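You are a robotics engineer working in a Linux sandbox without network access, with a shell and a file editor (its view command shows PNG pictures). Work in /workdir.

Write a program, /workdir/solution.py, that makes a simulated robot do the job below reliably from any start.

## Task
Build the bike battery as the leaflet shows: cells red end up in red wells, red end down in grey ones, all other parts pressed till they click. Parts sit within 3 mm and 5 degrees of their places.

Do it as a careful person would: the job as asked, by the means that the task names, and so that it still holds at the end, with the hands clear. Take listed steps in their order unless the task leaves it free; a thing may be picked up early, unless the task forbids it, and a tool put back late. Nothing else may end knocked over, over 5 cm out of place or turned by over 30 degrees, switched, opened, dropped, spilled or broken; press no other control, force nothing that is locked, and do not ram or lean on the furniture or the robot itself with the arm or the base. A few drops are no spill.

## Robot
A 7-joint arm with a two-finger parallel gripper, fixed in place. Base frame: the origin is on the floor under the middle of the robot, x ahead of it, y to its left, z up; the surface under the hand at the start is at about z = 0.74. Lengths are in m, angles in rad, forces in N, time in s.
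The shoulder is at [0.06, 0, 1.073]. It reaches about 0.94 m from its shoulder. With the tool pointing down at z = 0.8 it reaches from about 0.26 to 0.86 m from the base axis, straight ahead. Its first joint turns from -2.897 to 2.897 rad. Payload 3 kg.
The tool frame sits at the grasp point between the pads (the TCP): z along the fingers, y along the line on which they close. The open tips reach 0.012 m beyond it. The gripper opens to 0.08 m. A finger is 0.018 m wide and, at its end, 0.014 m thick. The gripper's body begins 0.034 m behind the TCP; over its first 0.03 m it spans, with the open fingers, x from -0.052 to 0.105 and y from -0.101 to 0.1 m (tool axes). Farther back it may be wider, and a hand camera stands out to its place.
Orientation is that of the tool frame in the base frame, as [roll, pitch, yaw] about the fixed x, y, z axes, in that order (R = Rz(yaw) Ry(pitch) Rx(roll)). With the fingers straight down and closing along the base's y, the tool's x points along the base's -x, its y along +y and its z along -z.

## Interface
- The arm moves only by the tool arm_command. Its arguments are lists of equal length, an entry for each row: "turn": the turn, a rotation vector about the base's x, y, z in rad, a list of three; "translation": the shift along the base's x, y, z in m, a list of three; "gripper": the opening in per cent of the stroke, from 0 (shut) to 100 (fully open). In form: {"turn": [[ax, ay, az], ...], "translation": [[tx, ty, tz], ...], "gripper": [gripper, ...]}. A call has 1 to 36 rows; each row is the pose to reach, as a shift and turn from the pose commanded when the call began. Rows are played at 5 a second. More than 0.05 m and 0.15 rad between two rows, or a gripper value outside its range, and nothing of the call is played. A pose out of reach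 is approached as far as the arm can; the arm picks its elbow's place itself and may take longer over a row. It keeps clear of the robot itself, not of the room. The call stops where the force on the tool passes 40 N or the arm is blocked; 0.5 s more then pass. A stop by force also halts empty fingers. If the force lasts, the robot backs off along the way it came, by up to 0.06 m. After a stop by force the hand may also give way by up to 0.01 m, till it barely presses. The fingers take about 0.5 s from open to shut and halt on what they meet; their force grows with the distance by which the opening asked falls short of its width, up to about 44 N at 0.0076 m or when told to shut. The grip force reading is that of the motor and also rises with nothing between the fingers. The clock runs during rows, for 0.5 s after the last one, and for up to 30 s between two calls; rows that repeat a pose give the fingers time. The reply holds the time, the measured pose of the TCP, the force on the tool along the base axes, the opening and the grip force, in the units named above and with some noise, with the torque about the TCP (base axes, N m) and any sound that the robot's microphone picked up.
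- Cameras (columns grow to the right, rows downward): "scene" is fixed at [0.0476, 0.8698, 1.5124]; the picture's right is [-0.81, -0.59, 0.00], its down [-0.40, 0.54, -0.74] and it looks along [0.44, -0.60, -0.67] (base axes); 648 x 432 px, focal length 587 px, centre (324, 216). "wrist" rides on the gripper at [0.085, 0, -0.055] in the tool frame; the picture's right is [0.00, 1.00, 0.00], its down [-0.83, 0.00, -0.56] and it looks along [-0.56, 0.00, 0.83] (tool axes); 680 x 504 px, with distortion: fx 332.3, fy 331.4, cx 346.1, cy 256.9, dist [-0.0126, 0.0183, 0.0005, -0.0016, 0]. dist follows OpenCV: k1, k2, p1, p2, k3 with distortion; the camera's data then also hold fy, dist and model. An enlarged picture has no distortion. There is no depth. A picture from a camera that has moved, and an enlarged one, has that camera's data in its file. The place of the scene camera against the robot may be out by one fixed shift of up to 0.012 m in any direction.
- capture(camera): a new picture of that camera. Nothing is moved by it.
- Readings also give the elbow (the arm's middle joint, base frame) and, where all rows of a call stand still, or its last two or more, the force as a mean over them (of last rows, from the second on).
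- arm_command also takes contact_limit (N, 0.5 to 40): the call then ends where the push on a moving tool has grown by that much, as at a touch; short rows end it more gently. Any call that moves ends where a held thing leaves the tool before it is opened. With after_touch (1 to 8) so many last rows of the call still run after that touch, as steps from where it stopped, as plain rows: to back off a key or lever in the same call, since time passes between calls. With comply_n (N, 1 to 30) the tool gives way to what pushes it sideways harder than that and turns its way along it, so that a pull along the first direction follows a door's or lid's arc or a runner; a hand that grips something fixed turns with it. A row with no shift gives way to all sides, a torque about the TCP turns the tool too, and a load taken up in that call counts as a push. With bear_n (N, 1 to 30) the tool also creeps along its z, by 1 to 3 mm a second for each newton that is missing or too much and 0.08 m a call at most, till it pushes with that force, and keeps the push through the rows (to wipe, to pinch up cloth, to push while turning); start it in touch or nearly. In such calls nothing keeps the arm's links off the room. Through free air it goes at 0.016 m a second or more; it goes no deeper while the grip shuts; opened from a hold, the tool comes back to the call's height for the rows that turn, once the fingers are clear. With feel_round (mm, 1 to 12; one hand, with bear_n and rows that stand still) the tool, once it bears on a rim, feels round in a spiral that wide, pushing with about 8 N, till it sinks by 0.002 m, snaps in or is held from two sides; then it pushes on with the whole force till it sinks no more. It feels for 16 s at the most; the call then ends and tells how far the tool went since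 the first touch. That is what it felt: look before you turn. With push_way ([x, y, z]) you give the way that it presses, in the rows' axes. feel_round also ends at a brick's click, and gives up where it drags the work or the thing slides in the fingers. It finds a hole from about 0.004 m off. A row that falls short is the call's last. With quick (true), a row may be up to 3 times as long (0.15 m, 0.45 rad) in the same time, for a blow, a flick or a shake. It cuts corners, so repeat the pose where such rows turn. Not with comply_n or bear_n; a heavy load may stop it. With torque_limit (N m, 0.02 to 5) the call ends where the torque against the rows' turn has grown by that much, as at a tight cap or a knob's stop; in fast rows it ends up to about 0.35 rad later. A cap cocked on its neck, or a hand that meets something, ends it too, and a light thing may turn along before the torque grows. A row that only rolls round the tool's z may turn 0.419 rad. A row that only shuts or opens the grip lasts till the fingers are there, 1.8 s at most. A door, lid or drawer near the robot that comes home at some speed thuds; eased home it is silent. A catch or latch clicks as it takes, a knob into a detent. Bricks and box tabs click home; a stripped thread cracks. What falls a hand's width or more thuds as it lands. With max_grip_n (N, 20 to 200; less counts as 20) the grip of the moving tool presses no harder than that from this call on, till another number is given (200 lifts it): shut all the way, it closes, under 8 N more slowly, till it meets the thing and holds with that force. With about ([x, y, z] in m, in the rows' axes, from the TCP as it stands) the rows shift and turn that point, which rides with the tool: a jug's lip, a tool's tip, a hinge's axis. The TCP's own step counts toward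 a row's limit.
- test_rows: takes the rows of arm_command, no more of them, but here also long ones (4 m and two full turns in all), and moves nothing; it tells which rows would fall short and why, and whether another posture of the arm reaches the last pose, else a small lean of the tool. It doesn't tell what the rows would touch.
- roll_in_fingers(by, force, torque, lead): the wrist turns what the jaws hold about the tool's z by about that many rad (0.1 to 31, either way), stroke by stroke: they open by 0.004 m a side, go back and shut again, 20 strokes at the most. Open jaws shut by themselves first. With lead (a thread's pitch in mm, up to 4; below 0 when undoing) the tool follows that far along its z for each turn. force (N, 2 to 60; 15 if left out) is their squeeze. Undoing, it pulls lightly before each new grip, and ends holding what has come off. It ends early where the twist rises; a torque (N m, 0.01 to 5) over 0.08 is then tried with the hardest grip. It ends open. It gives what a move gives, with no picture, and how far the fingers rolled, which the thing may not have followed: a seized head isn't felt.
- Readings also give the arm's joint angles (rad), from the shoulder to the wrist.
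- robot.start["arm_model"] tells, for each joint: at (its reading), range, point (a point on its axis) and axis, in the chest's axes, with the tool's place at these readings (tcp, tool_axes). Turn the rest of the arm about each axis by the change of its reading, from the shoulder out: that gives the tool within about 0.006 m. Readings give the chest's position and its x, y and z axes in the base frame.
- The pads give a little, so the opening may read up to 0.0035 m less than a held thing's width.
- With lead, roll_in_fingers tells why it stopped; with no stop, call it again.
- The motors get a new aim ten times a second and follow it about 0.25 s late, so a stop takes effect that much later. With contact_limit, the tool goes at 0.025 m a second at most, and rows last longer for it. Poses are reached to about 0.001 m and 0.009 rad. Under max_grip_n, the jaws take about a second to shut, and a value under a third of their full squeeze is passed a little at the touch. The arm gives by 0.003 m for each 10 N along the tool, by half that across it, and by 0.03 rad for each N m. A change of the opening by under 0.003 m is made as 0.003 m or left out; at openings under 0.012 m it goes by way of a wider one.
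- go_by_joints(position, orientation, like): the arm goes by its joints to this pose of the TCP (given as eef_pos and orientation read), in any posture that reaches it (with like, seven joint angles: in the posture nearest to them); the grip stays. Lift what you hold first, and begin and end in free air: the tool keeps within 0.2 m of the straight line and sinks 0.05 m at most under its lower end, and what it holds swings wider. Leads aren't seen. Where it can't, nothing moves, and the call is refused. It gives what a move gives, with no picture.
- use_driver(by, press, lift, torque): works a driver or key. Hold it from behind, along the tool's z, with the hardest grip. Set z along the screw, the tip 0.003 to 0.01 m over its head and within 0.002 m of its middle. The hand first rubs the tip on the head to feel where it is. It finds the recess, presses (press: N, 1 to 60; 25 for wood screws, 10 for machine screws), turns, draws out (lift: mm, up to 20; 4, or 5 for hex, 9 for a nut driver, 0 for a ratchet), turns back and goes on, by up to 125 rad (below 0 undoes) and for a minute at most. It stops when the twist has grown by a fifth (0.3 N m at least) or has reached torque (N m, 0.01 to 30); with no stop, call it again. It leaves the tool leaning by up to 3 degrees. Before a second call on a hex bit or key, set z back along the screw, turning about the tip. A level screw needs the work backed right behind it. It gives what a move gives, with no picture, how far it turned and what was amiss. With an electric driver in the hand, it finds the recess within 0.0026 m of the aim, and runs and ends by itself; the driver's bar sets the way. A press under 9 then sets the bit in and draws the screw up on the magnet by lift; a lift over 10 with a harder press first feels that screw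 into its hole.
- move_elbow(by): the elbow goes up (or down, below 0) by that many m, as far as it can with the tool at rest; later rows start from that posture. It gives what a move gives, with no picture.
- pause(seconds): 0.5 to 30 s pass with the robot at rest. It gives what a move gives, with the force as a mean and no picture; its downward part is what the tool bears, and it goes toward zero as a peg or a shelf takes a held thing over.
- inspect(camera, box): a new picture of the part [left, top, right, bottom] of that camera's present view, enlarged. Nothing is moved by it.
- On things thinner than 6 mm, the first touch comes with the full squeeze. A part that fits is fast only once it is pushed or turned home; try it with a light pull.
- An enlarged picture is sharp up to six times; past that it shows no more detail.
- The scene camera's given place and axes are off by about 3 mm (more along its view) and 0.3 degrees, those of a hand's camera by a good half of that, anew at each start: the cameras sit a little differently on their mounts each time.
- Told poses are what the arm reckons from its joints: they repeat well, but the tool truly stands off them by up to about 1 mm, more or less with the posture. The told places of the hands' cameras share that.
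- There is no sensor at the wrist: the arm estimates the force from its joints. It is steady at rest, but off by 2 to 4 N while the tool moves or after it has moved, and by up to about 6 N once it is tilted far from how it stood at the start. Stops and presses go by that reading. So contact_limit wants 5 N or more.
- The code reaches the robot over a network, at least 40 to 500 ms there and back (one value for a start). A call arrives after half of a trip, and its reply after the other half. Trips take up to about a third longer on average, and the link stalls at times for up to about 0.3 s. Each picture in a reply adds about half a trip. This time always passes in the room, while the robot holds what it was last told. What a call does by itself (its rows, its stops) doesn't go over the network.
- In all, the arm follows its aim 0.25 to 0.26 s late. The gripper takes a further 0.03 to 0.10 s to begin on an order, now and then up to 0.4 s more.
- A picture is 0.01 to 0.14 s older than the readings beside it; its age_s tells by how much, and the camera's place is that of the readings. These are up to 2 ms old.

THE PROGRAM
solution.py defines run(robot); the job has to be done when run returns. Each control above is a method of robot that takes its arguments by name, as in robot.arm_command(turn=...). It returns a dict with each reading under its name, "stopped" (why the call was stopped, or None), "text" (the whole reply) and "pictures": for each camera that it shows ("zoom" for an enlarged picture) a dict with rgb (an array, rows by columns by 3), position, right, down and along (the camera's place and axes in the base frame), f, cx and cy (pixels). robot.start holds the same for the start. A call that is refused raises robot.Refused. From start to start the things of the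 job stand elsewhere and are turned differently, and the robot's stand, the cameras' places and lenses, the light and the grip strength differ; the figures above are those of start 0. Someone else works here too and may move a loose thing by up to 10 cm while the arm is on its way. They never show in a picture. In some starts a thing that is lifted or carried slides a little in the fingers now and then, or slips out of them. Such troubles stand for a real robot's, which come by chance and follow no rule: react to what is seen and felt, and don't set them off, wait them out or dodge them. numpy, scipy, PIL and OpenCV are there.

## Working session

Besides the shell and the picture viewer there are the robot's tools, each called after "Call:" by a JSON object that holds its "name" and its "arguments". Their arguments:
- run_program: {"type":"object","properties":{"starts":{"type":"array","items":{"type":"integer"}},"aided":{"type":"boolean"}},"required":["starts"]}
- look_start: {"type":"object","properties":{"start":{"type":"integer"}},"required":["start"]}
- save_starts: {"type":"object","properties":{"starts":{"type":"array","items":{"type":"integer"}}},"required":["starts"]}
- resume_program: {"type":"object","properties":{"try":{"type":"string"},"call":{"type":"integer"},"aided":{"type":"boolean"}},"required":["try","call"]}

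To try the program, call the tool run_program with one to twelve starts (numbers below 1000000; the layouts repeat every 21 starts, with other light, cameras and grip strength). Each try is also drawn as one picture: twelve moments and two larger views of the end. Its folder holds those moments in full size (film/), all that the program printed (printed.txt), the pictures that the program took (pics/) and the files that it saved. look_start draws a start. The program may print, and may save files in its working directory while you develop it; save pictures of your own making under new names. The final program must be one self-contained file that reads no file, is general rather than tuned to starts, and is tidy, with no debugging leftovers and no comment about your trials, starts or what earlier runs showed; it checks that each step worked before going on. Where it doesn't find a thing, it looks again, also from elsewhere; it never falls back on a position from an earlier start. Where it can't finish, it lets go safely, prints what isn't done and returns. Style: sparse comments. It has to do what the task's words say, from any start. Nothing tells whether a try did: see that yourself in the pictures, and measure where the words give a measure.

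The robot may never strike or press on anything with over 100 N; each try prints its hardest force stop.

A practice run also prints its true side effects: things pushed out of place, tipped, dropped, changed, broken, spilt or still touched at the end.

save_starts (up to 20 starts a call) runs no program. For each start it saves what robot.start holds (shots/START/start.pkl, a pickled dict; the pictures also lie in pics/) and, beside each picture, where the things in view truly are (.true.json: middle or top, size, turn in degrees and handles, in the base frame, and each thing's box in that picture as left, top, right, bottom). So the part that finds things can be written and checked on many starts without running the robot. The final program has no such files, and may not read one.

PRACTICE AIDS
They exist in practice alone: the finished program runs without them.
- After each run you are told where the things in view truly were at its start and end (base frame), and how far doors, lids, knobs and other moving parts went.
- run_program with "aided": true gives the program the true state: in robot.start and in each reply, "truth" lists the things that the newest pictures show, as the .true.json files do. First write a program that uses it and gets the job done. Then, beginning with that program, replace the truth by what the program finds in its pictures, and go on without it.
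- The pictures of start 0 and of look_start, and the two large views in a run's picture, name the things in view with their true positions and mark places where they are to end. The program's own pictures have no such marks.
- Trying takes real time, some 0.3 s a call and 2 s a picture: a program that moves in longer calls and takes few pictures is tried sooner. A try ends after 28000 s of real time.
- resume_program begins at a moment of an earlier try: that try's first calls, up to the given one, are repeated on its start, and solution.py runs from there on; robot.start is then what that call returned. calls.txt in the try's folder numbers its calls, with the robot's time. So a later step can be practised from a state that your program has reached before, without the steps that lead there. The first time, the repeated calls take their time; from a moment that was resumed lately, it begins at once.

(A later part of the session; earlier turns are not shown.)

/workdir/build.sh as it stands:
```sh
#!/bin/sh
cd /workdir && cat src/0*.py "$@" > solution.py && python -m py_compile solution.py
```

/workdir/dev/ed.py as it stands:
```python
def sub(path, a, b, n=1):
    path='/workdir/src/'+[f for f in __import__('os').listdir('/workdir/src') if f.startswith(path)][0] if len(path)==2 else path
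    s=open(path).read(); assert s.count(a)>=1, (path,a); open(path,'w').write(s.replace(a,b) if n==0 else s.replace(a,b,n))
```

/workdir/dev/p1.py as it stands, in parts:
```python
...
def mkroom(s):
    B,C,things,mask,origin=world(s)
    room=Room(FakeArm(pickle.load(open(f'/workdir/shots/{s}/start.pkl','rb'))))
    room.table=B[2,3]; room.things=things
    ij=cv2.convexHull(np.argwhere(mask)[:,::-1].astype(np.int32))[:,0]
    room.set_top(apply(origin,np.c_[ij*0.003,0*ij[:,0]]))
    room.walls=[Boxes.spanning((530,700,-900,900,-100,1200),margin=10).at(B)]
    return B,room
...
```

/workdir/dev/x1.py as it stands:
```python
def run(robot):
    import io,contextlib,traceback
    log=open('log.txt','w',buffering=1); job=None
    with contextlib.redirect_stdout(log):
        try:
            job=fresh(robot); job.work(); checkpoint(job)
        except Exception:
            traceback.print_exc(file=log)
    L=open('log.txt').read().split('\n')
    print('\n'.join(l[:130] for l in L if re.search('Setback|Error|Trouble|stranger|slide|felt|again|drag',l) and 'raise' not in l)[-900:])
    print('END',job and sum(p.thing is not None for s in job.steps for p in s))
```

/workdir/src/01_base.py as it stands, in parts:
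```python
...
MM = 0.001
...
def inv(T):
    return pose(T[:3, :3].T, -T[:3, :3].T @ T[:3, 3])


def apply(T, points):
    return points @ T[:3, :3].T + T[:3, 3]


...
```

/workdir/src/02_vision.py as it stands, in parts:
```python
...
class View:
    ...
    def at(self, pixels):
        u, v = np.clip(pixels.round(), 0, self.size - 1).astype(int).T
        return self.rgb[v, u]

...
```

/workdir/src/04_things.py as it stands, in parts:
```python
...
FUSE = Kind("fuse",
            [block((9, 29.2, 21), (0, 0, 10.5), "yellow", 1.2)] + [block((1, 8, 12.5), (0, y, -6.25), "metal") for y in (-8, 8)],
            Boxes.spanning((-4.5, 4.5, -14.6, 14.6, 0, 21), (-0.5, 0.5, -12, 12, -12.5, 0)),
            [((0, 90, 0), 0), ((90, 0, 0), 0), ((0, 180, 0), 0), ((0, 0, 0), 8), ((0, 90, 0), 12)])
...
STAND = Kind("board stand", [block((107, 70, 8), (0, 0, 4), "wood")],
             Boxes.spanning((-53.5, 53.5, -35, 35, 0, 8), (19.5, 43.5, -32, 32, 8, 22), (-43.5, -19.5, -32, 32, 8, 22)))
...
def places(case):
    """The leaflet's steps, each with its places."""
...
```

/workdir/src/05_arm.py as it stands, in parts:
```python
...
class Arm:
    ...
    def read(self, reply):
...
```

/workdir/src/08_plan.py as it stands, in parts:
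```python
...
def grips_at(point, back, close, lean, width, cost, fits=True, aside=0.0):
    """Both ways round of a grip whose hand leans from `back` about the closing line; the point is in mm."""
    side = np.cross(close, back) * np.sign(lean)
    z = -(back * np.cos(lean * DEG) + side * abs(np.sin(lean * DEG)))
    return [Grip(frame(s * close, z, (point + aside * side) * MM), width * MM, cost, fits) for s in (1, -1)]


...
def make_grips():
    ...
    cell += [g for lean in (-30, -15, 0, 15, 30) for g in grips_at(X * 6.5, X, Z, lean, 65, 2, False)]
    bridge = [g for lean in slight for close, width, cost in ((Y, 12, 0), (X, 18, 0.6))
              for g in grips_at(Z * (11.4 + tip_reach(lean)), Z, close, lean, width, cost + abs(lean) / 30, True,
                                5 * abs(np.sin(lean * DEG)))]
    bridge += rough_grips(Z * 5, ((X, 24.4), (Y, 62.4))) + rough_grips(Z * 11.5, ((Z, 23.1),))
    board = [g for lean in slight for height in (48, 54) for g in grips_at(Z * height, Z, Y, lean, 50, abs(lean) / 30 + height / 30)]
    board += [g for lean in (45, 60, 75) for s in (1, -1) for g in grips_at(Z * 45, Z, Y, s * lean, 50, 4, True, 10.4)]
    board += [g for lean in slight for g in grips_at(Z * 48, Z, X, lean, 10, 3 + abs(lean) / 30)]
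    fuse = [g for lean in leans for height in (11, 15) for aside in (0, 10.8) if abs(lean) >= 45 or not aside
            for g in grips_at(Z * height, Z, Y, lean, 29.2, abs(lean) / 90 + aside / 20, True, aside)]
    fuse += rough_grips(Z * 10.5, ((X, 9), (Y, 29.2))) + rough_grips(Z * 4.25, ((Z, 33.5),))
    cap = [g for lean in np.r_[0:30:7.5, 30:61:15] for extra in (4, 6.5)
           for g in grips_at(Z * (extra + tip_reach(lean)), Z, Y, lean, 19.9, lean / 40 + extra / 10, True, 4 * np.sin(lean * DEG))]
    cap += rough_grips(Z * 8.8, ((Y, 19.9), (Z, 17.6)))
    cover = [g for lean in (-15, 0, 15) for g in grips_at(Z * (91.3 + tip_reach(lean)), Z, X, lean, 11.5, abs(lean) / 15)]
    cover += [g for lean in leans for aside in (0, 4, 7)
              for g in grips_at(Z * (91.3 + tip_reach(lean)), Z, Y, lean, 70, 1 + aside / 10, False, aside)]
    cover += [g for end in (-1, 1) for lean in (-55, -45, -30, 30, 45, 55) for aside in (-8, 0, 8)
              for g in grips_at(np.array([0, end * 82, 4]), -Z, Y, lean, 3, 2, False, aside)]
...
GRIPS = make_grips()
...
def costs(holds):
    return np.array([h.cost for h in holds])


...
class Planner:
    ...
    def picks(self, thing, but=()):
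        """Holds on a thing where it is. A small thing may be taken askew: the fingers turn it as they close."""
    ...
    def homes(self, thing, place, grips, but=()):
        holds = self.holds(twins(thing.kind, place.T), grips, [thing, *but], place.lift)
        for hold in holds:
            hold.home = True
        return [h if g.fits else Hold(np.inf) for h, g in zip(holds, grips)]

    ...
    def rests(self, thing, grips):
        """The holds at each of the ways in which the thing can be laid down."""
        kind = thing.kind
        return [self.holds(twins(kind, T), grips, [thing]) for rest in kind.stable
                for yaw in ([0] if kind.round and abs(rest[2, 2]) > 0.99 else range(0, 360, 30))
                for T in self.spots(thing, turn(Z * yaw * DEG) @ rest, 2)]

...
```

View /workdir/v/a.png

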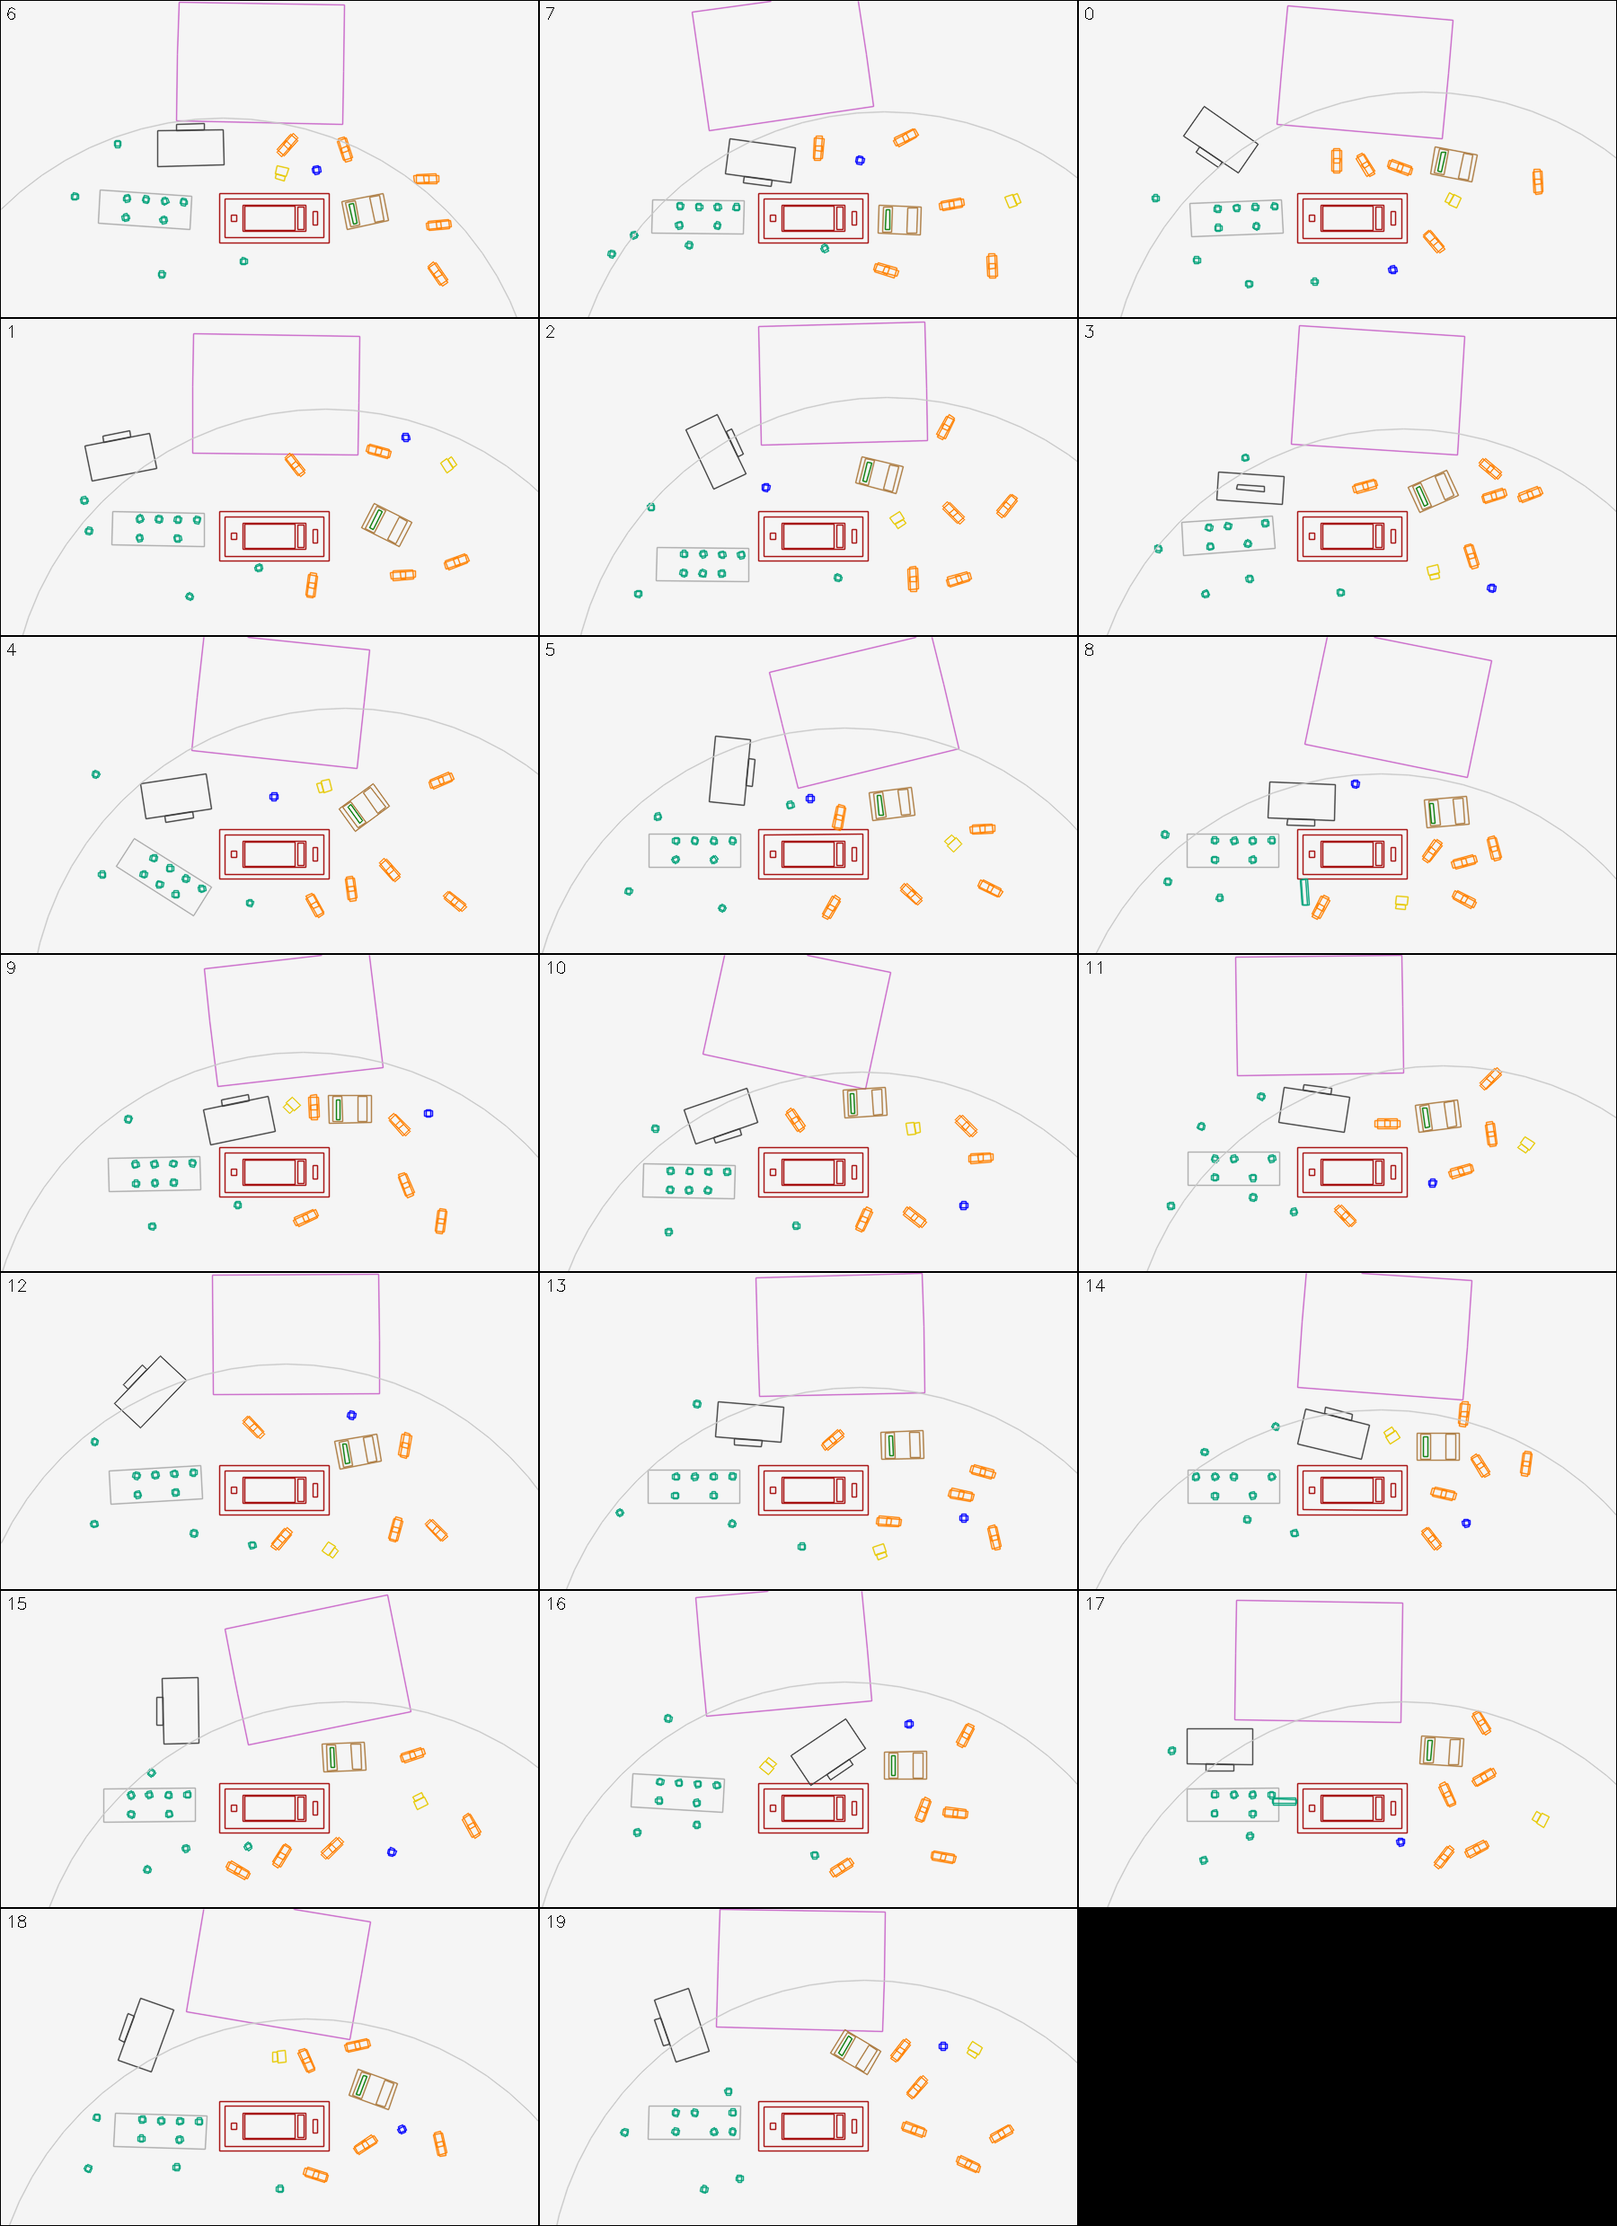

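```bash
cd /workdir; export OMP_NUM_THREADS=1 OPENBLAS_NUM_THREADS=1; cat > dev/p5.py <<'E'
__name__='x'
exec(open('/workdir/dev/p1.py').read())
for s in map(int,sys.argv[1:]):
    B,room=mkroom(s); P=Planner(room); PL=sum(places(B),[])
    for place in PL[:16]:
        t=[t for t in room.things if t.kind is place.kind and not t.placed][0]; t.T=place.T; t.placed=True
    place=PL[16]; t=[t for t in room.things if t.kind is FUSE][0]
    G=GRIPS[FUSE]; pk=costs(P.picks(t)); hm=costs(P.homes(t,place,G)); stand=[x for x in room.things if x.kind is STAND]
    hm2=costs(P.homes(t,place,G,stand)); R=np.array([costs(r) for r in P.rests(t,G)])
    tray=np.array([any(h.grip and h.T[2,3]>0.76 for h in r) for r in P.rests(t,G)])
    print(s,'stand',apply(inv(B),stand[0].T[:3,3])/MM,'shoulder',apply(inv(B),room.kin.shoulder)/MM)
    for k,g in enumerate(G):
        if g.fits and (np.isfinite(hm2[k])) and g.T[0,2]<=1e-6: print(f'  lean {np.degrees(np.arctan2(-g.T[0,2],-g.T[2,2])):.0f} at {g.T[:3,3]/MM} cam {g.T[2,0]:.1f}: pick {pk[k]:.1f} rest {R[~tray,k].min():.1f} tray {R[tray,k].min(initial=99):.1f} home {hm[k]:.1f} nostand {hm2[k]:.1f}')
E
python dev/p5.py 6 7 1
```

```text
6 stand [  17.36 -241.09    0.  ] shoulder [-547.62  116.85  333.67]
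  lean 15 at [ 0.  0. 15.] cam 0.3: pick inf rest inf tray 99.0 home 0.5 nostand 0.5
  lean 15 at [ 0.  0. 15.] cam -0.3: pick inf rest inf tray 99.0 home 0.5 nostand 0.5
  lean 30 at [ 0.  0. 15.] cam 0.5: pick inf rest inf tray 99.0 home 0.9 nostand 0.9
  lean 30 at [ 0.  0. 15.] cam -0.5: pick inf rest inf tray 99.0 home 1.0 nostand 0.9
  lean 45 at [ 0.  0. 15.] cam 0.7: pick inf rest inf tray 99.0 home 0.8 nostand 0.8
  lean 45 at [ 0.  0. 15.] cam -0.7: pick inf rest inf tray 99.0 home inf nostand 1.3
  lean 45 at [10.8  0.  15. ] cam 0.7: pick inf rest inf tray 99.0 home 0.4 nostand 0.4
  lean 45 at [10.8  0.  15. ] cam -0.7: pick inf rest 0.3 tray 0.9 home inf nostand 0.9
  lean 60 at [ 0.  0. 15.] cam 0.9: pick inf rest inf tray 99.0 home 1.1 nostand 0.6
  lean 60 at [10.8  0.  15. ] cam 0.9: pick inf rest 0.7 tray 1.0 home inf nostand 0.5
  lean 75 at [ 0.  0. 15.] cam 1.0: pick inf rest inf tray 99.0 home inf nostand 1.9
  lean 75 at [10.8  0.  15. ] cam 1.0: pick 0.0 rest 0.0 tray 0.6 home inf nostand 1.9
7 stand [  -4.48 -230.96    0.  ] shoulder [-530.04 -191.72  332.82]
  lean 15 at [ 0.  0. 15.] cam 0.3: pick inf rest inf tray 99.0 home 0.5 nostand 0.5
  lean 15 at [ 0.  0. 15.] cam -0.3: pick inf rest inf tray 99.0 home 0.5 nostand 0.5
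  lean 30 at [ 0.  0. 15.] cam 0.5: pick inf rest inf tray 99.0 home 0.9 nostand 0.9
  lean 30 at [ 0.  0. 15.] cam -0.5: pick inf rest inf tray 99.0 home 1.0 nostand 0.9
  lean 45 at [ 0.  0. 15.] cam 0.7: pick inf rest inf tray 99.0 home 0.8 nostand 0.8
  lean 45 at [ 0.  0. 15.] cam -0.7: pick inf rest inf tray 99.0 home inf nostand 1.3
  lean 45 at [10.8  0.  15. ] cam 0.7: pick inf rest inf tray 99.0 home 0.5 nostand 0.5
  lean 45 at [10.8  0.  15. ] cam -0.7: pick 0.5 rest 0.3 tray 0.9 home inf nostand 1.0
  lean 60 at [ 0.  0. 15.] cam 0.9: pick inf rest inf tray 99.0 home inf nostand 0.6
  lean 60 at [10.8  0.  15. ] cam 0.9: pick 0.8 rest 0.7 tray 1.0 home inf nostand 0.6
  lean 75 at [ 0.  0. 15.] cam 1.0: pick inf rest inf tray 99.0 home inf nostand 1.8
  lean 75 at [10.8  0.  15. ] cam 1.0: pick 0.0 rest 0.0 tray 0.6 home inf nostand 1.8
1 stand [  28.36 -295.69    0.  ] shoulder [-479.44 -141.93  333.38]
  lean 15 at [ 0.  0. 15.] cam 0.3: pick inf rest inf tray 99.0 home 0.5 nostand 0.5
  lean 15 at [ 0.  0. 15.] cam -0.3: pick inf rest inf tray 99.0 home 0.5 nostand 0.5
  lean 30 at [ 0.  0. 15.] cam 0.5: pick inf rest inf tray 99.0 home 0.9 nostand 0.9
  lean 30 at [ 0.  0. 15.] cam -0.5: pick inf rest inf tray 99.0 home 0.9 nostand 0.9
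  lean 45 at [ 0.  0. 15.] cam 0.7: pick inf rest inf tray 99.0 home 0.8 nostand 0.8
  lean 45 at [ 0.  0. 15.] cam -0.7: pick inf rest inf tray 99.0 home 1.6 nostand 1.3
  lean 45 at [10.8  0.  15. ] cam 0.7: pick inf rest inf tray 99.0 home 0.5 nostand 0.5
  lean 45 at [10.8  0.  15. ] cam -0.7: pick 0.8 rest 0.3 tray 0.9 home inf nostand 1.0
  lean 60 at [ 0.  0. 15.] cam 0.9: pick inf rest inf tray 99.0 home 0.6 nostand 0.6
  lean 60 at [10.8  0.  15. ] cam 0.9: pick 0.7 rest 0.7 tray 1.0 home 0.6 nostand 0.6
  lean 75 at [ 0.  0. 15.] cam 1.0: pick inf rest inf tray 99.0 home inf nostand 1.6
  lean 75 at [10.8  0.  15. ] cam 1.0: pick 0.0 rest 0.0 tray 0.6 home inf nostand 1.6
```

```bash
cd /workdir; export OMP_NUM_THREADS=1 OPENBLAS_NUM_THREADS=1; python - <<'E'
exec(open('dev/ed.py').read())
sub('08','''    fuse = [g for lean in leans for height in (11, 15) for aside in (0, 10.8) if abs(lean) >= 45 or not aside
            for g in grips_at(Z * height, Z, Y, lean, 29.2, abs(lean) / 90 + aside / 20, True, aside)]
''','''    fuse = [g for lean in leans for g in grips_at(Z * 15, Z, Y, lean, 29.2, abs(lean) / 90)]
    fuse += [g for lean in (45, 50, 55, 60, 67, 75, 90) for s in (1, -1) for height in (16, 20.5)
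             for g in grips_at(Z * height, Z, Y, s * lean, 29.2, lean / 90 + height / 10 - 1, True, 10.8)]
''')
E
python dev/p5.py 6 7; (python dev/p1.py 6 > /tmp/p6.txt &  python dev/p1.py 7 > /tmp/p7.txt; wait); cat /tmp/p6.txt /tmp/p7.txt
```

```text
6 stand [  17.36 -241.09    0.  ] shoulder [-547.62  116.85  333.67]
  lean 15 at [ 0.  0. 15.] cam 0.3: pick inf rest inf tray 99.0 home 0.5 nostand 0.5
  lean 15 at [ 0.  0. 15.] cam -0.3: pick inf rest inf tray 99.0 home 0.5 nostand 0.5
  lean 30 at [ 0.  0. 15.] cam 0.5: pick inf rest inf tray 99.0 home 0.9 nostand 0.9
  lean 30 at [ 0.  0. 15.] cam -0.5: pick inf rest inf tray 99.0 home 1.0 nostand 0.9
  lean 45 at [ 0.  0. 15.] cam 0.7: pick inf rest inf tray 99.0 home 0.8 nostand 0.8
  lean 45 at [ 0.  0. 15.] cam -0.7: pick inf rest inf tray 99.0 home inf nostand 1.3
  lean 60 at [ 0.  0. 15.] cam 0.9: pick inf rest inf tray 99.0 home 1.1 nostand 0.6
  lean 75 at [ 0.  0. 15.] cam 1.0: pick inf rest inf tray 99.0 home inf nostand 1.9
  lean 45 at [10.8  0.  16. ] cam 0.7: pick inf rest inf tray 99.0 home 0.3 nostand 0.3
  lean 45 at [10.8  0.  16. ] cam -0.7: pick inf rest 0.3 tray 0.9 home inf nostand 0.7
  lean 45 at [10.8  0.  20.5] cam 0.7: pick inf rest inf tray 99.0 home 0.2 nostand 0.2
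  lean 45 at [10.8  0.  20.5] cam -0.7: pick inf rest 0.3 tray 0.9 home inf nostand 0.3
  lean 50 at [10.8  0.  16. ] cam 0.8: pick inf rest inf tray 1.1 home 0.5 nostand 0.3
  lean 50 at [10.8  0.  20.5] cam 0.8: pick inf rest inf tray 1.1 home 0.2 nostand 0.2
  lean 50 at [10.8  0.  20.5] cam -0.8: pick inf rest 0.1 tray 1.0 home inf nostand 1.2
  lean 55 at [10.8  0.  16. ] cam 0.8: pick inf rest inf tray 1.0 home 0.9 nostand 0.3
  lean 55 at [10.8  0.  20.5] cam 0.8: pick inf rest inf tray 1.0 home 0.5 nostand 0.3
  lean 60 at [10.8  0.  16. ] cam 0.9: pick inf rest 0.7 tray 1.0 home inf nostand 0.4
  lean 60 at [10.8  0.  20.5] cam 0.9: pick inf rest 0.7 tray 1.0 home 0.9 nostand 0.3
  lean 67 at [10.8  0.  16. ] cam 0.9: pick 0.2 rest 0.0 tray 0.8 home inf nostand 0.4
  lean 67 at [10.8  0.  20.5] cam 0.9: pick 0.2 rest 0.0 tray 0.8 home inf nostand 0.4
  lean 75 at [10.8  0.  16. ] cam 1.0: pick 0.0 rest 0.0 tray 0.6 home inf nostand 1.7
  lean 75 at [10.8  0.  20.5] cam 1.0: pick 0.0 rest 0.0 tray 0.6 home inf nostand 0.9
7 stand [  -4.48 -230.96    0.  ] shoulder [-530.04 -191.72  332.82]
  lean 15 at [ 0.  0. 15.] cam 0.3: pick inf rest inf tray 99.0 home 0.5 nostand 0.5
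  lean 15 at [ 0.  0. 15.] cam -0.3: pick inf rest inf tray 99.0 home 0.5 nostand 0.5
  lean 30 at [ 0.  0. 15.] cam 0.5: pick inf rest inf tray 99.0 home 0.9 nostand 0.9
  lean 30 at [ 0.  0. 15.] cam -0.5: pick inf rest inf tray 99.0 home 1.0 nostand 0.9
  lean 45 at [ 0.  0. 15.] cam 0.7: pick inf rest inf tray 99.0 home 0.8 nostand 0.8
  lean 45 at [ 0.  0. 15.] cam -0.7: pick inf rest inf tray 99.0 home inf nostand 1.3
  lean 60 at [ 0.  0. 15.] cam 0.9: pick inf rest inf tray 99.0 home inf nostand 0.6
  lean 75 at [ 0.  0. 15.] cam 1.0: pick inf rest inf tray 99.0 home inf nostand 1.8
  lean 45 at [10.8  0.  16. ] cam 0.7: pick inf rest inf tray 99.0 home 0.3 nostand 0.3
  lean 45 at [10.8  0.  16. ] cam -0.7: pick 0.5 rest 0.3 tray 0.9 home inf nostand 0.7
  lean 45 at [10.8  0.  20.5] cam 0.7: pick inf rest inf tray 99.0 home 0.2 nostand 0.2
  lean 45 at [10.8  0.  20.5] cam -0.7: pick 0.5 rest 0.3 tray 0.9 home inf nostand 0.3
  lean 50 at [10.8  0.  16. ] cam 0.8: pick inf rest inf tray 1.1 home 0.5 nostand 0.4
  lean 50 at [10.8  0.  20.5] cam 0.8: pick inf rest inf tray 1.1 home 0.3 nostand 0.3
  lean 50 at [10.8  0.  20.5] cam -0.8: pick 0.3 rest 0.1 tray 1.0 home inf nostand 1.2
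  lean 55 at [10.8  0.  16. ] cam 0.8: pick inf rest inf tray 1.0 home 1.1 nostand 0.4
  lean 55 at [10.8  0.  20.5] cam 0.8: pick inf rest inf tray 1.0 home 0.5 nostand 0.3
  lean 60 at [10.8  0.  16. ] cam 0.9: pick 0.8 rest 0.7 tray 1.0 home inf nostand 0.4
  lean 60 at [10.8  0.  20.5] cam 0.9: pick 0.8 rest 0.7 tray 1.0 home 1.3 nostand 0.4
  lean 67 at [10.8  0.  16. ] cam 0.9: pick 0.1 rest 0.0 tray 0.8 home inf nostand 0.5
  lean 67 at [10.8  0.  20.5] cam 0.9: pick 0.1 rest 0.0 tray 0.8 home inf nostand 0.4
  lean 75 at [10.8  0.  16. ] cam 1.0: pick 0.0 rest 0.0 tray 0.6 home inf nostand 1.5
  lean 75 at [10.8  0.  20.5] cam 1.0: pick 0.0 rest 0.0 tray 0.6 home inf nostand 0.9
6: 0.0 0.0 0.0 0.0 0.2 1.2 1.2 1.2 1.2 1.2 b0.0 b0.1 b0.0 b0.6 b1.0 ard(2.3 w50 t0o8>t0o8) use(7.3 w29 t0o8>t0o8 tray)(2.7 w29 t40o8>t50o8) cap(1.2 w20 t23o8>t23o8) ver(9.7 w3 t35o8>t35o8)(4.4 w70 t45o5>t45o5)(0.0 w12 t0o8>t0o8) 29s 7s
7: 0.0 0.0 0.0 0.3 0.5 1.2 1.2 1.2 1.2 1.2 b0.0 b0.0 b0.0 b0.6 b0.0 ard(2.3 w50 t0o8>t0o8) use(3.8 w29 t30o8>t60o8) cap<1cover(4.9 w70 t15o5>t75o5)(1.2 w20 t23o8>t23o8) ver(0.0 w12 t0o8>t0o8) 27s 11s
```

```bash
cd /workdir; ./build.sh dev/x_dbg.py dev/x1.py
```

```text
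(no output)
```

Call:
{"name": "run_program", "arguments": {"starts": [3,5,6,7,10,11]}}

```text
start 3: the program ran to its end; ended at 866 s after 602 calls; force stops 0; side effects: none; picture: runs/017_start3/film.png
truly, at the start (base frame, m): battery cell middle [0.444, 0.502, 0.772], turned -29.0 degrees; battery cell middle [0.558, 0.621, 0.772], turned 89.0 degrees; battery cell middle [0.564, 0.49, 0.776], turned -12.0 degrees; battery cell middle [0.612, 0.493, 0.776], turned 25.0 degrees; battery cell middle [0.482, 0.39, 0.772], turned 35.0 degrees; battery cell middle [0.615, 0.446, 0.776], turned 99.0 degrees; battery cell middle [0.571, 0.394, 0.776], turned 136.0 degrees; battery cell middle [0.789, 0.401, 0.772], turned -151.0 degrees; battery cell middle [0.447, 0.159, 0.772], turned -86.0 degrees; battery cell middle [0.622, 0.35, 0.776], turned -113.0 degrees; cell bridge middle [0.716, 0.098, 0.751], turned -164.0 degrees; cell bridge middle [0.692, -0.229, 0.751], turned 17.0 degrees; cell bridge middle [0.695, -0.319, 0.751], turned 21.0 degrees; cell bridge middle [0.76, -0.219, 0.751], turned 140.0 degrees; cell bridge middle [0.54, -0.172, 0.751], turned 107.0 degrees; control board middle [0.691, -0.046, 0.776], turned -65.0 degrees
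truly, at the end (base frame, m): socket cap middle [0.59, 0.233, 0.763], turned -68.0 degrees; battery hood middle [0.59, 0.13, 0.808], turned -90.0 degrees; battery base middle [0.59, 0.13, 0.762], turned -90.0 degrees; parts holder middle [0.704, -0.073, 0.751], turned -65.0 degrees; leaflet middle [0.929, 0.067, 0.873], turned -94.0 degrees; cell holder middle [0.591, 0.444, 0.752], turned -86.0 degrees
Setback: the arm was stopped on its way (stopped in row 12: the held thing left the tool; the commanded pose is now the measured o
Setback: the cell slipped out of the fingers.
  [406] slide 0.06 0.96 [ 0.08 -0.1   3.08 -0.03  0.41  0.08]
[406] t=595 PLAN again 0.0 w12 t1o8>t1o8 home=True from [ 0.  26.  73.2]
Setback: the arm was stopped on its way (stopped in row 5: the held thing left the tool; the commanded pose is now the measured on
  [493] slide 0.49 0.91 [-0.7  -0.14  3.    0.08 -0.97 -0.05]
[493] t=716 PLAN again 0.1 w50 t1o8>t1o8 home=True from [  0. -79.  14.]
  [580] slide 0.41 0.73 [-1.42 -0.08 -0.78  0.02 -1.21 -0.01]
END 19

start 5: the program ran to its end; ended at 529 s after 350 calls; force stops 1, the hardest at 40 N; side effects: none; picture: runs/017_start5/film.png
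truly, at the start (base frame, m): battery cell middle [0.446, 0.547, 0.772], turned 69.0 degrees; battery cell middle [0.635, 0.474, 0.772], turned -84.0 degrees; battery cell middle [0.526, 0.428, 0.776], turned -16.0 degrees; battery cell middle [0.574, 0.428, 0.776], turned 21.0 degrees; battery cell middle [0.404, 0.311, 0.772], turned -70.0 degrees; battery cell middle [0.574, 0.38, 0.776], turned 95.0 degrees; battery cell middle [0.526, 0.332, 0.776], turned 132.0 degrees; battery cell middle [0.574, 0.332, 0.776], turned 169.0 degrees; battery cell middle [0.665, 0.139, 0.772], turned 41.0 degrees; battery cell middle [0.574, 0.284, 0.776], turned -117.0 degrees; cell bridge middle [0.439, -0.167, 0.751], turned 137.0 degrees; cell bridge middle [0.633, 0.015, 0.751], turned -101.0 degrees; cell bridge middle [0.405, 0.035, 0.751], turned 60.0 degrees; cell bridge middle [0.453, -0.367, 0.751], turned 153.0 degrees; cell bridge middle [0.604, -0.348, 0.751], turned 3.0 degrees; control board middle [0.664, -0.088, 0.776], turned -83.0 degrees
truly, at the end (base frame, m): battery cell middle [0.521, 0.145, 0.786], turned 52.0 degrees; battery cell middle [0.559, 0.119, 0.786], turned -3.0 degrees; battery cell middle [0.521, 0.119, 0.786], turned 116.0 degrees; battery cell middle [0.559, 0.145, 0.786], turned -58.0 degrees; battery cell middle [0.522, 0.093, 0.786], turned 12.0 degrees; battery cell middle [0.56, 0.093, 0.786], turned 91.0 degrees; battery cell middle [0.521, 0.067, 0.786], turned -134.0 degrees; battery cell middle [0.559, 0.067, 0.786], turned -139.0 degrees; battery cell middle [0.522, 0.041, 0.786], turned -86.0 degrees; battery cell middle [0.56, 0.041, 0.786], turned 37.0 degrees; cell bridge middle [0.439, -0.167, 0.751], turned 137.0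 degrees; cell bridge middle [0.541, 0.041, 0.825], turned -88.0 degrees; cell bridge middle [0.405, 0.035, 0.751], turned 60.0 degrees; cell bridge middle [0.453, -0.367, 0.751], turned 153.0 degrees; cell bridge middle [0.604, -0.348, 0.751], turned 3.0 degrees; control board middle [0.664, -0.088, 0.776], turned -83.0 degrees
Setback: no clear way to a pose.
Setback: no clear way to a pose.
Setback: no clear way to a pose.
Setback: no clear way to a pose.
Setback: no clear way to a pose.
<run_path>.Trouble: no clear way to a pose
END 11

start 6: the program ran to its end; ended at 908 s after 586 calls; force stops 0; side effects: none; picture: runs/017_start6/film.png
truly, at the start (base frame, m): battery cell middle [0.219, 0.691, 0.772], turned -112.0 degrees; battery cell middle [0.389, 0.709, 0.772], turned 59.0 degrees; battery cell middle [0.273, 0.564, 0.776], turned 25.0 degrees; battery cell middle [0.309, 0.595, 0.776], turned 62.0 degrees; battery cell middle [0.235, 0.397, 0.772], turned 51.0 degrees; battery cell middle [0.34, 0.559, 0.776], turned 136.0 degrees; battery cell middle [0.336, 0.492, 0.776], turned 173.0 degrees; battery cell middle [0.372, 0.523, 0.776], turned -150.0 degrees; battery cell middle [0.405, 0.274, 0.772], turned 10.0 degrees; battery cell middle [0.404, 0.487, 0.776], turned -76.0 degrees; cell bridge middle [0.879, 0.096, 0.751], turned -134.0 degrees; cell bridge middle [0.691, 0.404, 0.751], turned 94.0 degrees; cell bridge middle [0.73, -0.094, 0.751], turned -10.0 degrees; cell bridge middle [0.819, -0.008, 0.751], turned 50.0 degrees; cell bridge middle [0.786, 0.294, 0.751], turned 153.0 degrees; control board middle [0.686, 0.164, 0.776], turned -33.0 degrees
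truly, at the end (base frame, m): plug-in fuse middle [0.61, 0.224, 0.773], turned -45.0 degrees; socket cap middle [0.465, 0.369, 0.763], turned 178.0 degrees; battery hood middle [0.537, 0.297, 0.808], turned 135.0 degrees; battery base middle [0.537, 0.297, 0.762], turned -45.0 degrees; parts holder middle [0.711, 0.148, 0.751], turned -33.0 degrees; cell holder middle [0.324, 0.538, 0.752], turned -48.0 degrees; leaflet middle [0.767, 0.576, 0.873], turned -46.0 degrees
Setback: the cell slipped out of the fingers.
Setback: the bridge is not where it was.
    [491] arm_command {'bear_n': 10, 'feel_round': 4, 'push_way': [0, 0, -1]} at [  -1.56 -126.13   50.02] F [0.8 0.5 2.5] w 28.3 
  [492] felt [-0.73 -1.56  5.44  1.58 -0.03 -0.11] [0.6 0.5 3.5]
END 19

start 7: the program ran to its end; ended at 903 s after 590 calls; force stops 0; side effects: none; picture: runs/017_start7/film.png
truly, at the start (base frame, m): battery cell middle [0.499, 0.689, 0.772], turned 45.0 degrees; battery cell middle [0.547, 0.633, 0.772], turned 175.0 degrees; battery cell middle [0.572, 0.519, 0.776], turned -17.0 degrees; battery cell middle [0.62, 0.518, 0.776], turned 20.0 degrees; battery cell middle [0.521, 0.494, 0.772], turned -2.0 degrees; battery cell middle [0.619, 0.47, 0.776], turned 94.0 degrees; battery cell middle [0.57, 0.423, 0.776], turned 131.0 degrees; battery cell middle [0.618, 0.422, 0.776], turned 168.0 degrees; battery cell middle [0.513, 0.151, 0.772], turned 129.0 degrees; battery cell middle [0.617, 0.374, 0.776], turned -118.0 degrees; cell bridge middle [0.459, -0.004, 0.751], turned -17.0 degrees; cell bridge middle [0.767, 0.166, 0.751], turned 86.0 degrees; cell bridge middle [0.625, -0.17, 0.751], turned 10.0 degrees; cell bridge middle [0.794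, -0.054, 0.751], turned -152.0 degrees; cell bridge middle [0.469, -0.272, 0.751], turned -87.0 degrees; control board middle [0.587, -0.009, 0.776], turned -92.0 degrees
truly, at the end (base frame, m): battery cell middle [0.571, 0.192, 0.786], turned -100.0 degrees; battery cell middle [0.571, 0.218, 0.786], turned 25.0 degrees; battery cell middle [0.609, 0.244, 0.786], turned 28.0 degrees; battery cell middle [0.609, 0.166, 0.786], turned 150.0 degrees; battery cell middle [0.571, 0.166, 0.786], turned -113.0 degrees; battery cell middle [0.572, 0.244, 0.786], turned -143.0 degrees; battery cell middle [0.571, 0.14, 0.786], turned -99.0 degrees; battery cell middle [0.609, 0.14, 0.786], turned 122.0 degrees; cell bridge middle [0.59, 0.166, 0.825], turned -90.0 degrees; cell bridge middle [0.59, 0.14, 0.825], turned 90.0 degrees; cell bridge middle [0.59, 0.218, 0.825], turned -90.0 degrees; cell bridge middle [0.59, 0.192, 0.825], turned -90.0 degrees; cell bridge middle [0.59, 0.244, 0.825], turned -90.0 degrees; control board middle [0.59, 0.113, 0.782], turned -90.0 degrees; plug-in fuse middle [0.603, 0.43, 0.768], turned 1.0 degrees; socket cap middle [0.737, 0.062, 0.749], turned 11.0 degrees
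Setback: the arm was stopped on its way (stopped in row 8: the held thing left the tool; the commanded pose is now the measured on
Setback: the arm was stopped on its way (stopped in row 5: the held thing left the tool; the commanded pose is now the measured on
  [500] slide 0.35 0.96 [ 0.12  0.    2.19  0.02 -0.23 -0.04]
Setback: the fuse is not where it was.
Setback: the fuse was not found.
Setback: the fuse was not found.
<run_path>.Trouble: the fuse was not found
END 16

start 10: the program ran to its end; ended at 902 s after 560 calls; force stops 0; side effects: none; picture: runs/017_start10/film.png
truly, at the start (base frame, m): battery cell middle [-0.005, 0.626, 0.772], turned -168.0 degrees; battery cell middle [0.156, 0.835, 0.772], turned -151.0 degrees; battery cell middle [0.072, 0.699, 0.776], turned 28.0 degrees; battery cell middle [0.107, 0.732, 0.776], turned 65.0 degrees; battery cell middle [0.106, 0.664, 0.776], turned 102.0 degrees; battery cell middle [0.14, 0.697, 0.776], turned 139.0 degrees; battery cell middle [0.139, 0.63, 0.776], turned 176.0 degrees; battery cell middle [0.174, 0.663, 0.776], turned -147.0 degrees; battery cell middle [0.233, 0.409, 0.772], turned 130.0 degrees; battery cell middle [0.207, 0.628, 0.776], turned -73.0 degrees; cell bridge middle [0.716, 0.284, 0.751], turned 179.0 degrees; cell bridge middle [0.422, 0.599, 0.751], turned -12.0 degrees; cell bridge middle [0.461, 0.212, 0.751], turned -173.0 degrees; cell bridge middle [0.686, 0.199, 0.751], turned 49.0 degrees; cell bridge middle [0.366, 0.299, 0.751], turned 110.0 degrees; control board middle [0.556, 0.525, 0.776], turned -42.0 degrees
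truly, at the end (base frame, m): socket cap middle [0.288, 0.546, 0.763], turned -157.0 degrees; battery hood middle [0.361, 0.473, 0.808], turned 135.0 degrees; battery base middle [0.361, 0.473, 0.762], turned -45.0 degrees; parts holder middle [0.578, 0.505, 0.751], turned -42.0 degrees; cell holder middle [0.123, 0.681, 0.752], turned -46.0 degrees; leaflet middle [0.59, 0.771, 0.873], turned -57.0 degrees
Setback: the cell slipped out of the fingers.
Setback: the arm was stopped on its way (stopped in row 14: the held thing left the tool; the commanded pose is now the measured o
    [481] arm_command {'bear_n': 10, 'feel_round': 4, 'push_way': [0, 0, -1]} at [  -0.34 -127.46   48.15] F [-0.8  1.9  0.3] w 28
  [482] felt [ 1.09 -2.62  4.54  1.81  0.67  0.83] [-0.5  1.4  0.5]
END 19

start 11: the program ran to its end; ended at 849 s after 527 calls; force stops 0; side effects: none; picture: runs/017_start11/film.png
truly, at the start (base frame, m): battery cell middle [0.505, 0.689, 0.772], turned 124.0 degrees; battery cell middle [0.706, 0.612, 0.772], turned -77.0 degrees; battery cell middle [0.576, 0.578, 0.776], turned -16.0 degrees; battery cell middle [0.624, 0.578, 0.776], turned 21.0 degrees; battery cell middle [0.526, 0.481, 0.772], turned -35.0 degrees; battery cell middle [0.624, 0.53, 0.776], turned 95.0 degrees; battery cell middle [0.576, 0.482, 0.776], turned 132.0 degrees; battery cell middle [0.781, 0.46, 0.772], turned -172.0 degrees; battery cell middle [0.49, 0.378, 0.772], turned 147.0 degrees; battery cell middle [0.624, 0.434, 0.776], turned -117.0 degrees; cell bridge middle [0.686, -0.121, 0.751], turned 98.0 degrees; cell bridge middle [0.48, 0.248, 0.751], turned 133.0 degrees; cell bridge middle [0.713, 0.141, 0.751], turned 0.0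 degrees; cell bridge middle [0.592, -0.045, 0.751], turned -164.0 degrees; cell bridge middle [0.826, -0.119, 0.751], turned -135.0 degrees; control board middle [0.727, 0.043, 0.776], turned -82.0 degrees
truly, at the end (base frame, m): plug-in fuse middle [0.59, 0.127, 0.772], turned -90.0 degrees; socket cap middle [0.59, 0.333, 0.763], turned -94.0 degrees; battery hood middle [0.59, 0.23, 0.808], turned 90.0 degrees; battery base middle [0.59, 0.23, 0.762], turned -90.0 degrees; cell holder middle [0.6, 0.53, 0.752], turned -90.0 degrees; leaflet middle [0.957, 0.312, 0.873], turned -89.0 degrees
    [432] arm_command {'bear_n': 10, 'feel_round': 4, 'push_way': [0, 0, -1]} at [   0.62 -124.59   48.96] F [-1.   1.3  3.3] w 28
  [433] felt [ 0.57  1.6   5.58  0.06  0.74 -0.33] [-0.8  1.1  1.6]
END 19
```

```bash
cd /workdir; cat > dev/lg.sh <<'E'
#!/bin/sh
# run from to
awk -v a=$2 -v b=$3 '{ if (match($0,/\[[0-9]+\]/)) n=substr($0,RSTART+1,RLENGTH-2)+0; if (n>=a && n<=b) print }' /workdir/runs/$1/log.txt | grep -v "stops so far: [0-9]*, the hardest at [0-9]* N$" | grep -v "go_by_joints {} at.*| $" | sed 's/stops so far: [0-9]*, the hardest at [0-9]* N//; s/touch row.s line, as far along as the tool got/touch/; s/arm_command //' | cut -c1-${4:-190}
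E
chmod +x dev/lg.sh; dev/lg.sh 017_start5 255 400 | head -70; ls runs/017_start3 runs/017_start3/film
```

```text
  [255] case [ 0.28  0.41  0.15  0.    0.   -0.02] share 0.44
    [259] {'contact_limit': 7} at [  0.35 -51.44  97.94] F [-0.1 -1.5  2.6] w 17.3 |  stopped in row 5: touch
  [259] touch [-0.15 -0.08  0.83  0.03 -0.33 -0.08] [-0.1 -1.5  2.6]
  [260] press [0.1 0.  0. ] [-0.87 -1.38  4.73] 0
  [261] press [ 0.3  0.  -0.1] [-2.72 -1.52  9.81] 0
  [262] press [ 0.3  0.  -0.2] [-2.01 -1.63 13.78] 0
  [263] press [ 0.   0.  -1.2] [-3.5  -1.27 18.98] 1
  [264] seated [-0.15 -0.08 -0.27  0.08 -0.45  0.03] [ 0.6 -0.4  0.7]
[266] t=373 PLAN a bridge 0.2 w12 t0o8>t0o8 home=True from [-134.9   -57.25    0.  ]
Setback: no clear way to a pose.
[287] t=405 PLAN a bridge 0.2 w12 t0o8>t0o8 home=True from [-134.75  -57.36    0.  ]
Setback: no clear way to a pose.
[308] t=446 PLAN a bridge 0.2 w12 t0o8>t0o8 home=True from [-134.78  -57.27    0.  ]
Setback: no clear way to a pose.
[329] t=488 PLAN a bridge 0.2 w12 t0o8>t0o8 home=True from [-135.    -57.37    0.  ]
Setback: no clear way to a pose.
[350] t=529 PLAN a bridge 0.2 w12 t0o8>t0o8 home=True from [-134.75  -57.34    0.  ]
Setback: no clear way to a pose.
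Traceback (most recent call last):
  File "solution.py", line 1958, in run
    job=fresh(robot); job.work(); checkpoint(job)
                      ~~~~~~~~^^
  File "solution.py", line 1877, in work
    self.advance(place)
    ~~~~~~~~~~~~^^^^^^^
  File "solution.py", line 1829, in advance
    if any(self.shift_thing(thing, place) for thing in things):
       ~~~^^^^^^^^^^^^^^^^^^^^^^^^^^^^^^^^^^^^^^^^^^^^^^^^^^^^
  File "solution.py", line 1829, in <genexpr>
    if any(self.shift_thing(thing, place) for thing in things):
           ~~~~~~~~~~~~~~~~^^^^^^^^^^^^^^
  File "solution.py", line 1849, in shift_thing
    hands.take(thing, here)
    ~~~~~~~~~~^^^^^^^^^^^^^
  File "solution.py", line 1624, in take
    self.reach(thing, hold)
    ~~~~~~~~~~^^^^^^^^^^^^^
  File "solution.py", line 1600, in reach
    room.travel(above, room.kin.solve(above, hold.q))
    ~~~~~~~~~~~^^^^^^^^^^^^^^^^^^^^^^^^^^^^^^^^^^^^^^
  File "solution.py", line 901, in travel
    raise Trouble("no clear way to a pose")
<run_path>.Trouble: no clear way to a pose
runs/017_start3:
calls.txt
ck119.pkl
ck141.pkl
ck161.pkl
ck182.pkl
ck200.pkl
ck230.pkl
ck248.pkl
ck268.pkl
ck297.pkl
ck317.pkl
ck342.pkl
ck367.pkl
ck37.pkl
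ck393.pkl
ck420.pkl
ck450.pkl
ck478.pkl
ck507.pkl
ck546.pkl
ck568.pkl
ck57.pkl
ck602.pkl
ck77.pkl
ck98.pkl
film
film.png
fits.pkl
log.txt
pics
printed.txt
solution.py

runs/017_start3/film:
00_0s.png
01_29s.png
02_90s.png
03_115s.png
04_143s.png
05_211s.png
06_263s.png
07_373s.png
08_468s.png
09_583s.png
10_802s.png
11_866s.png
```

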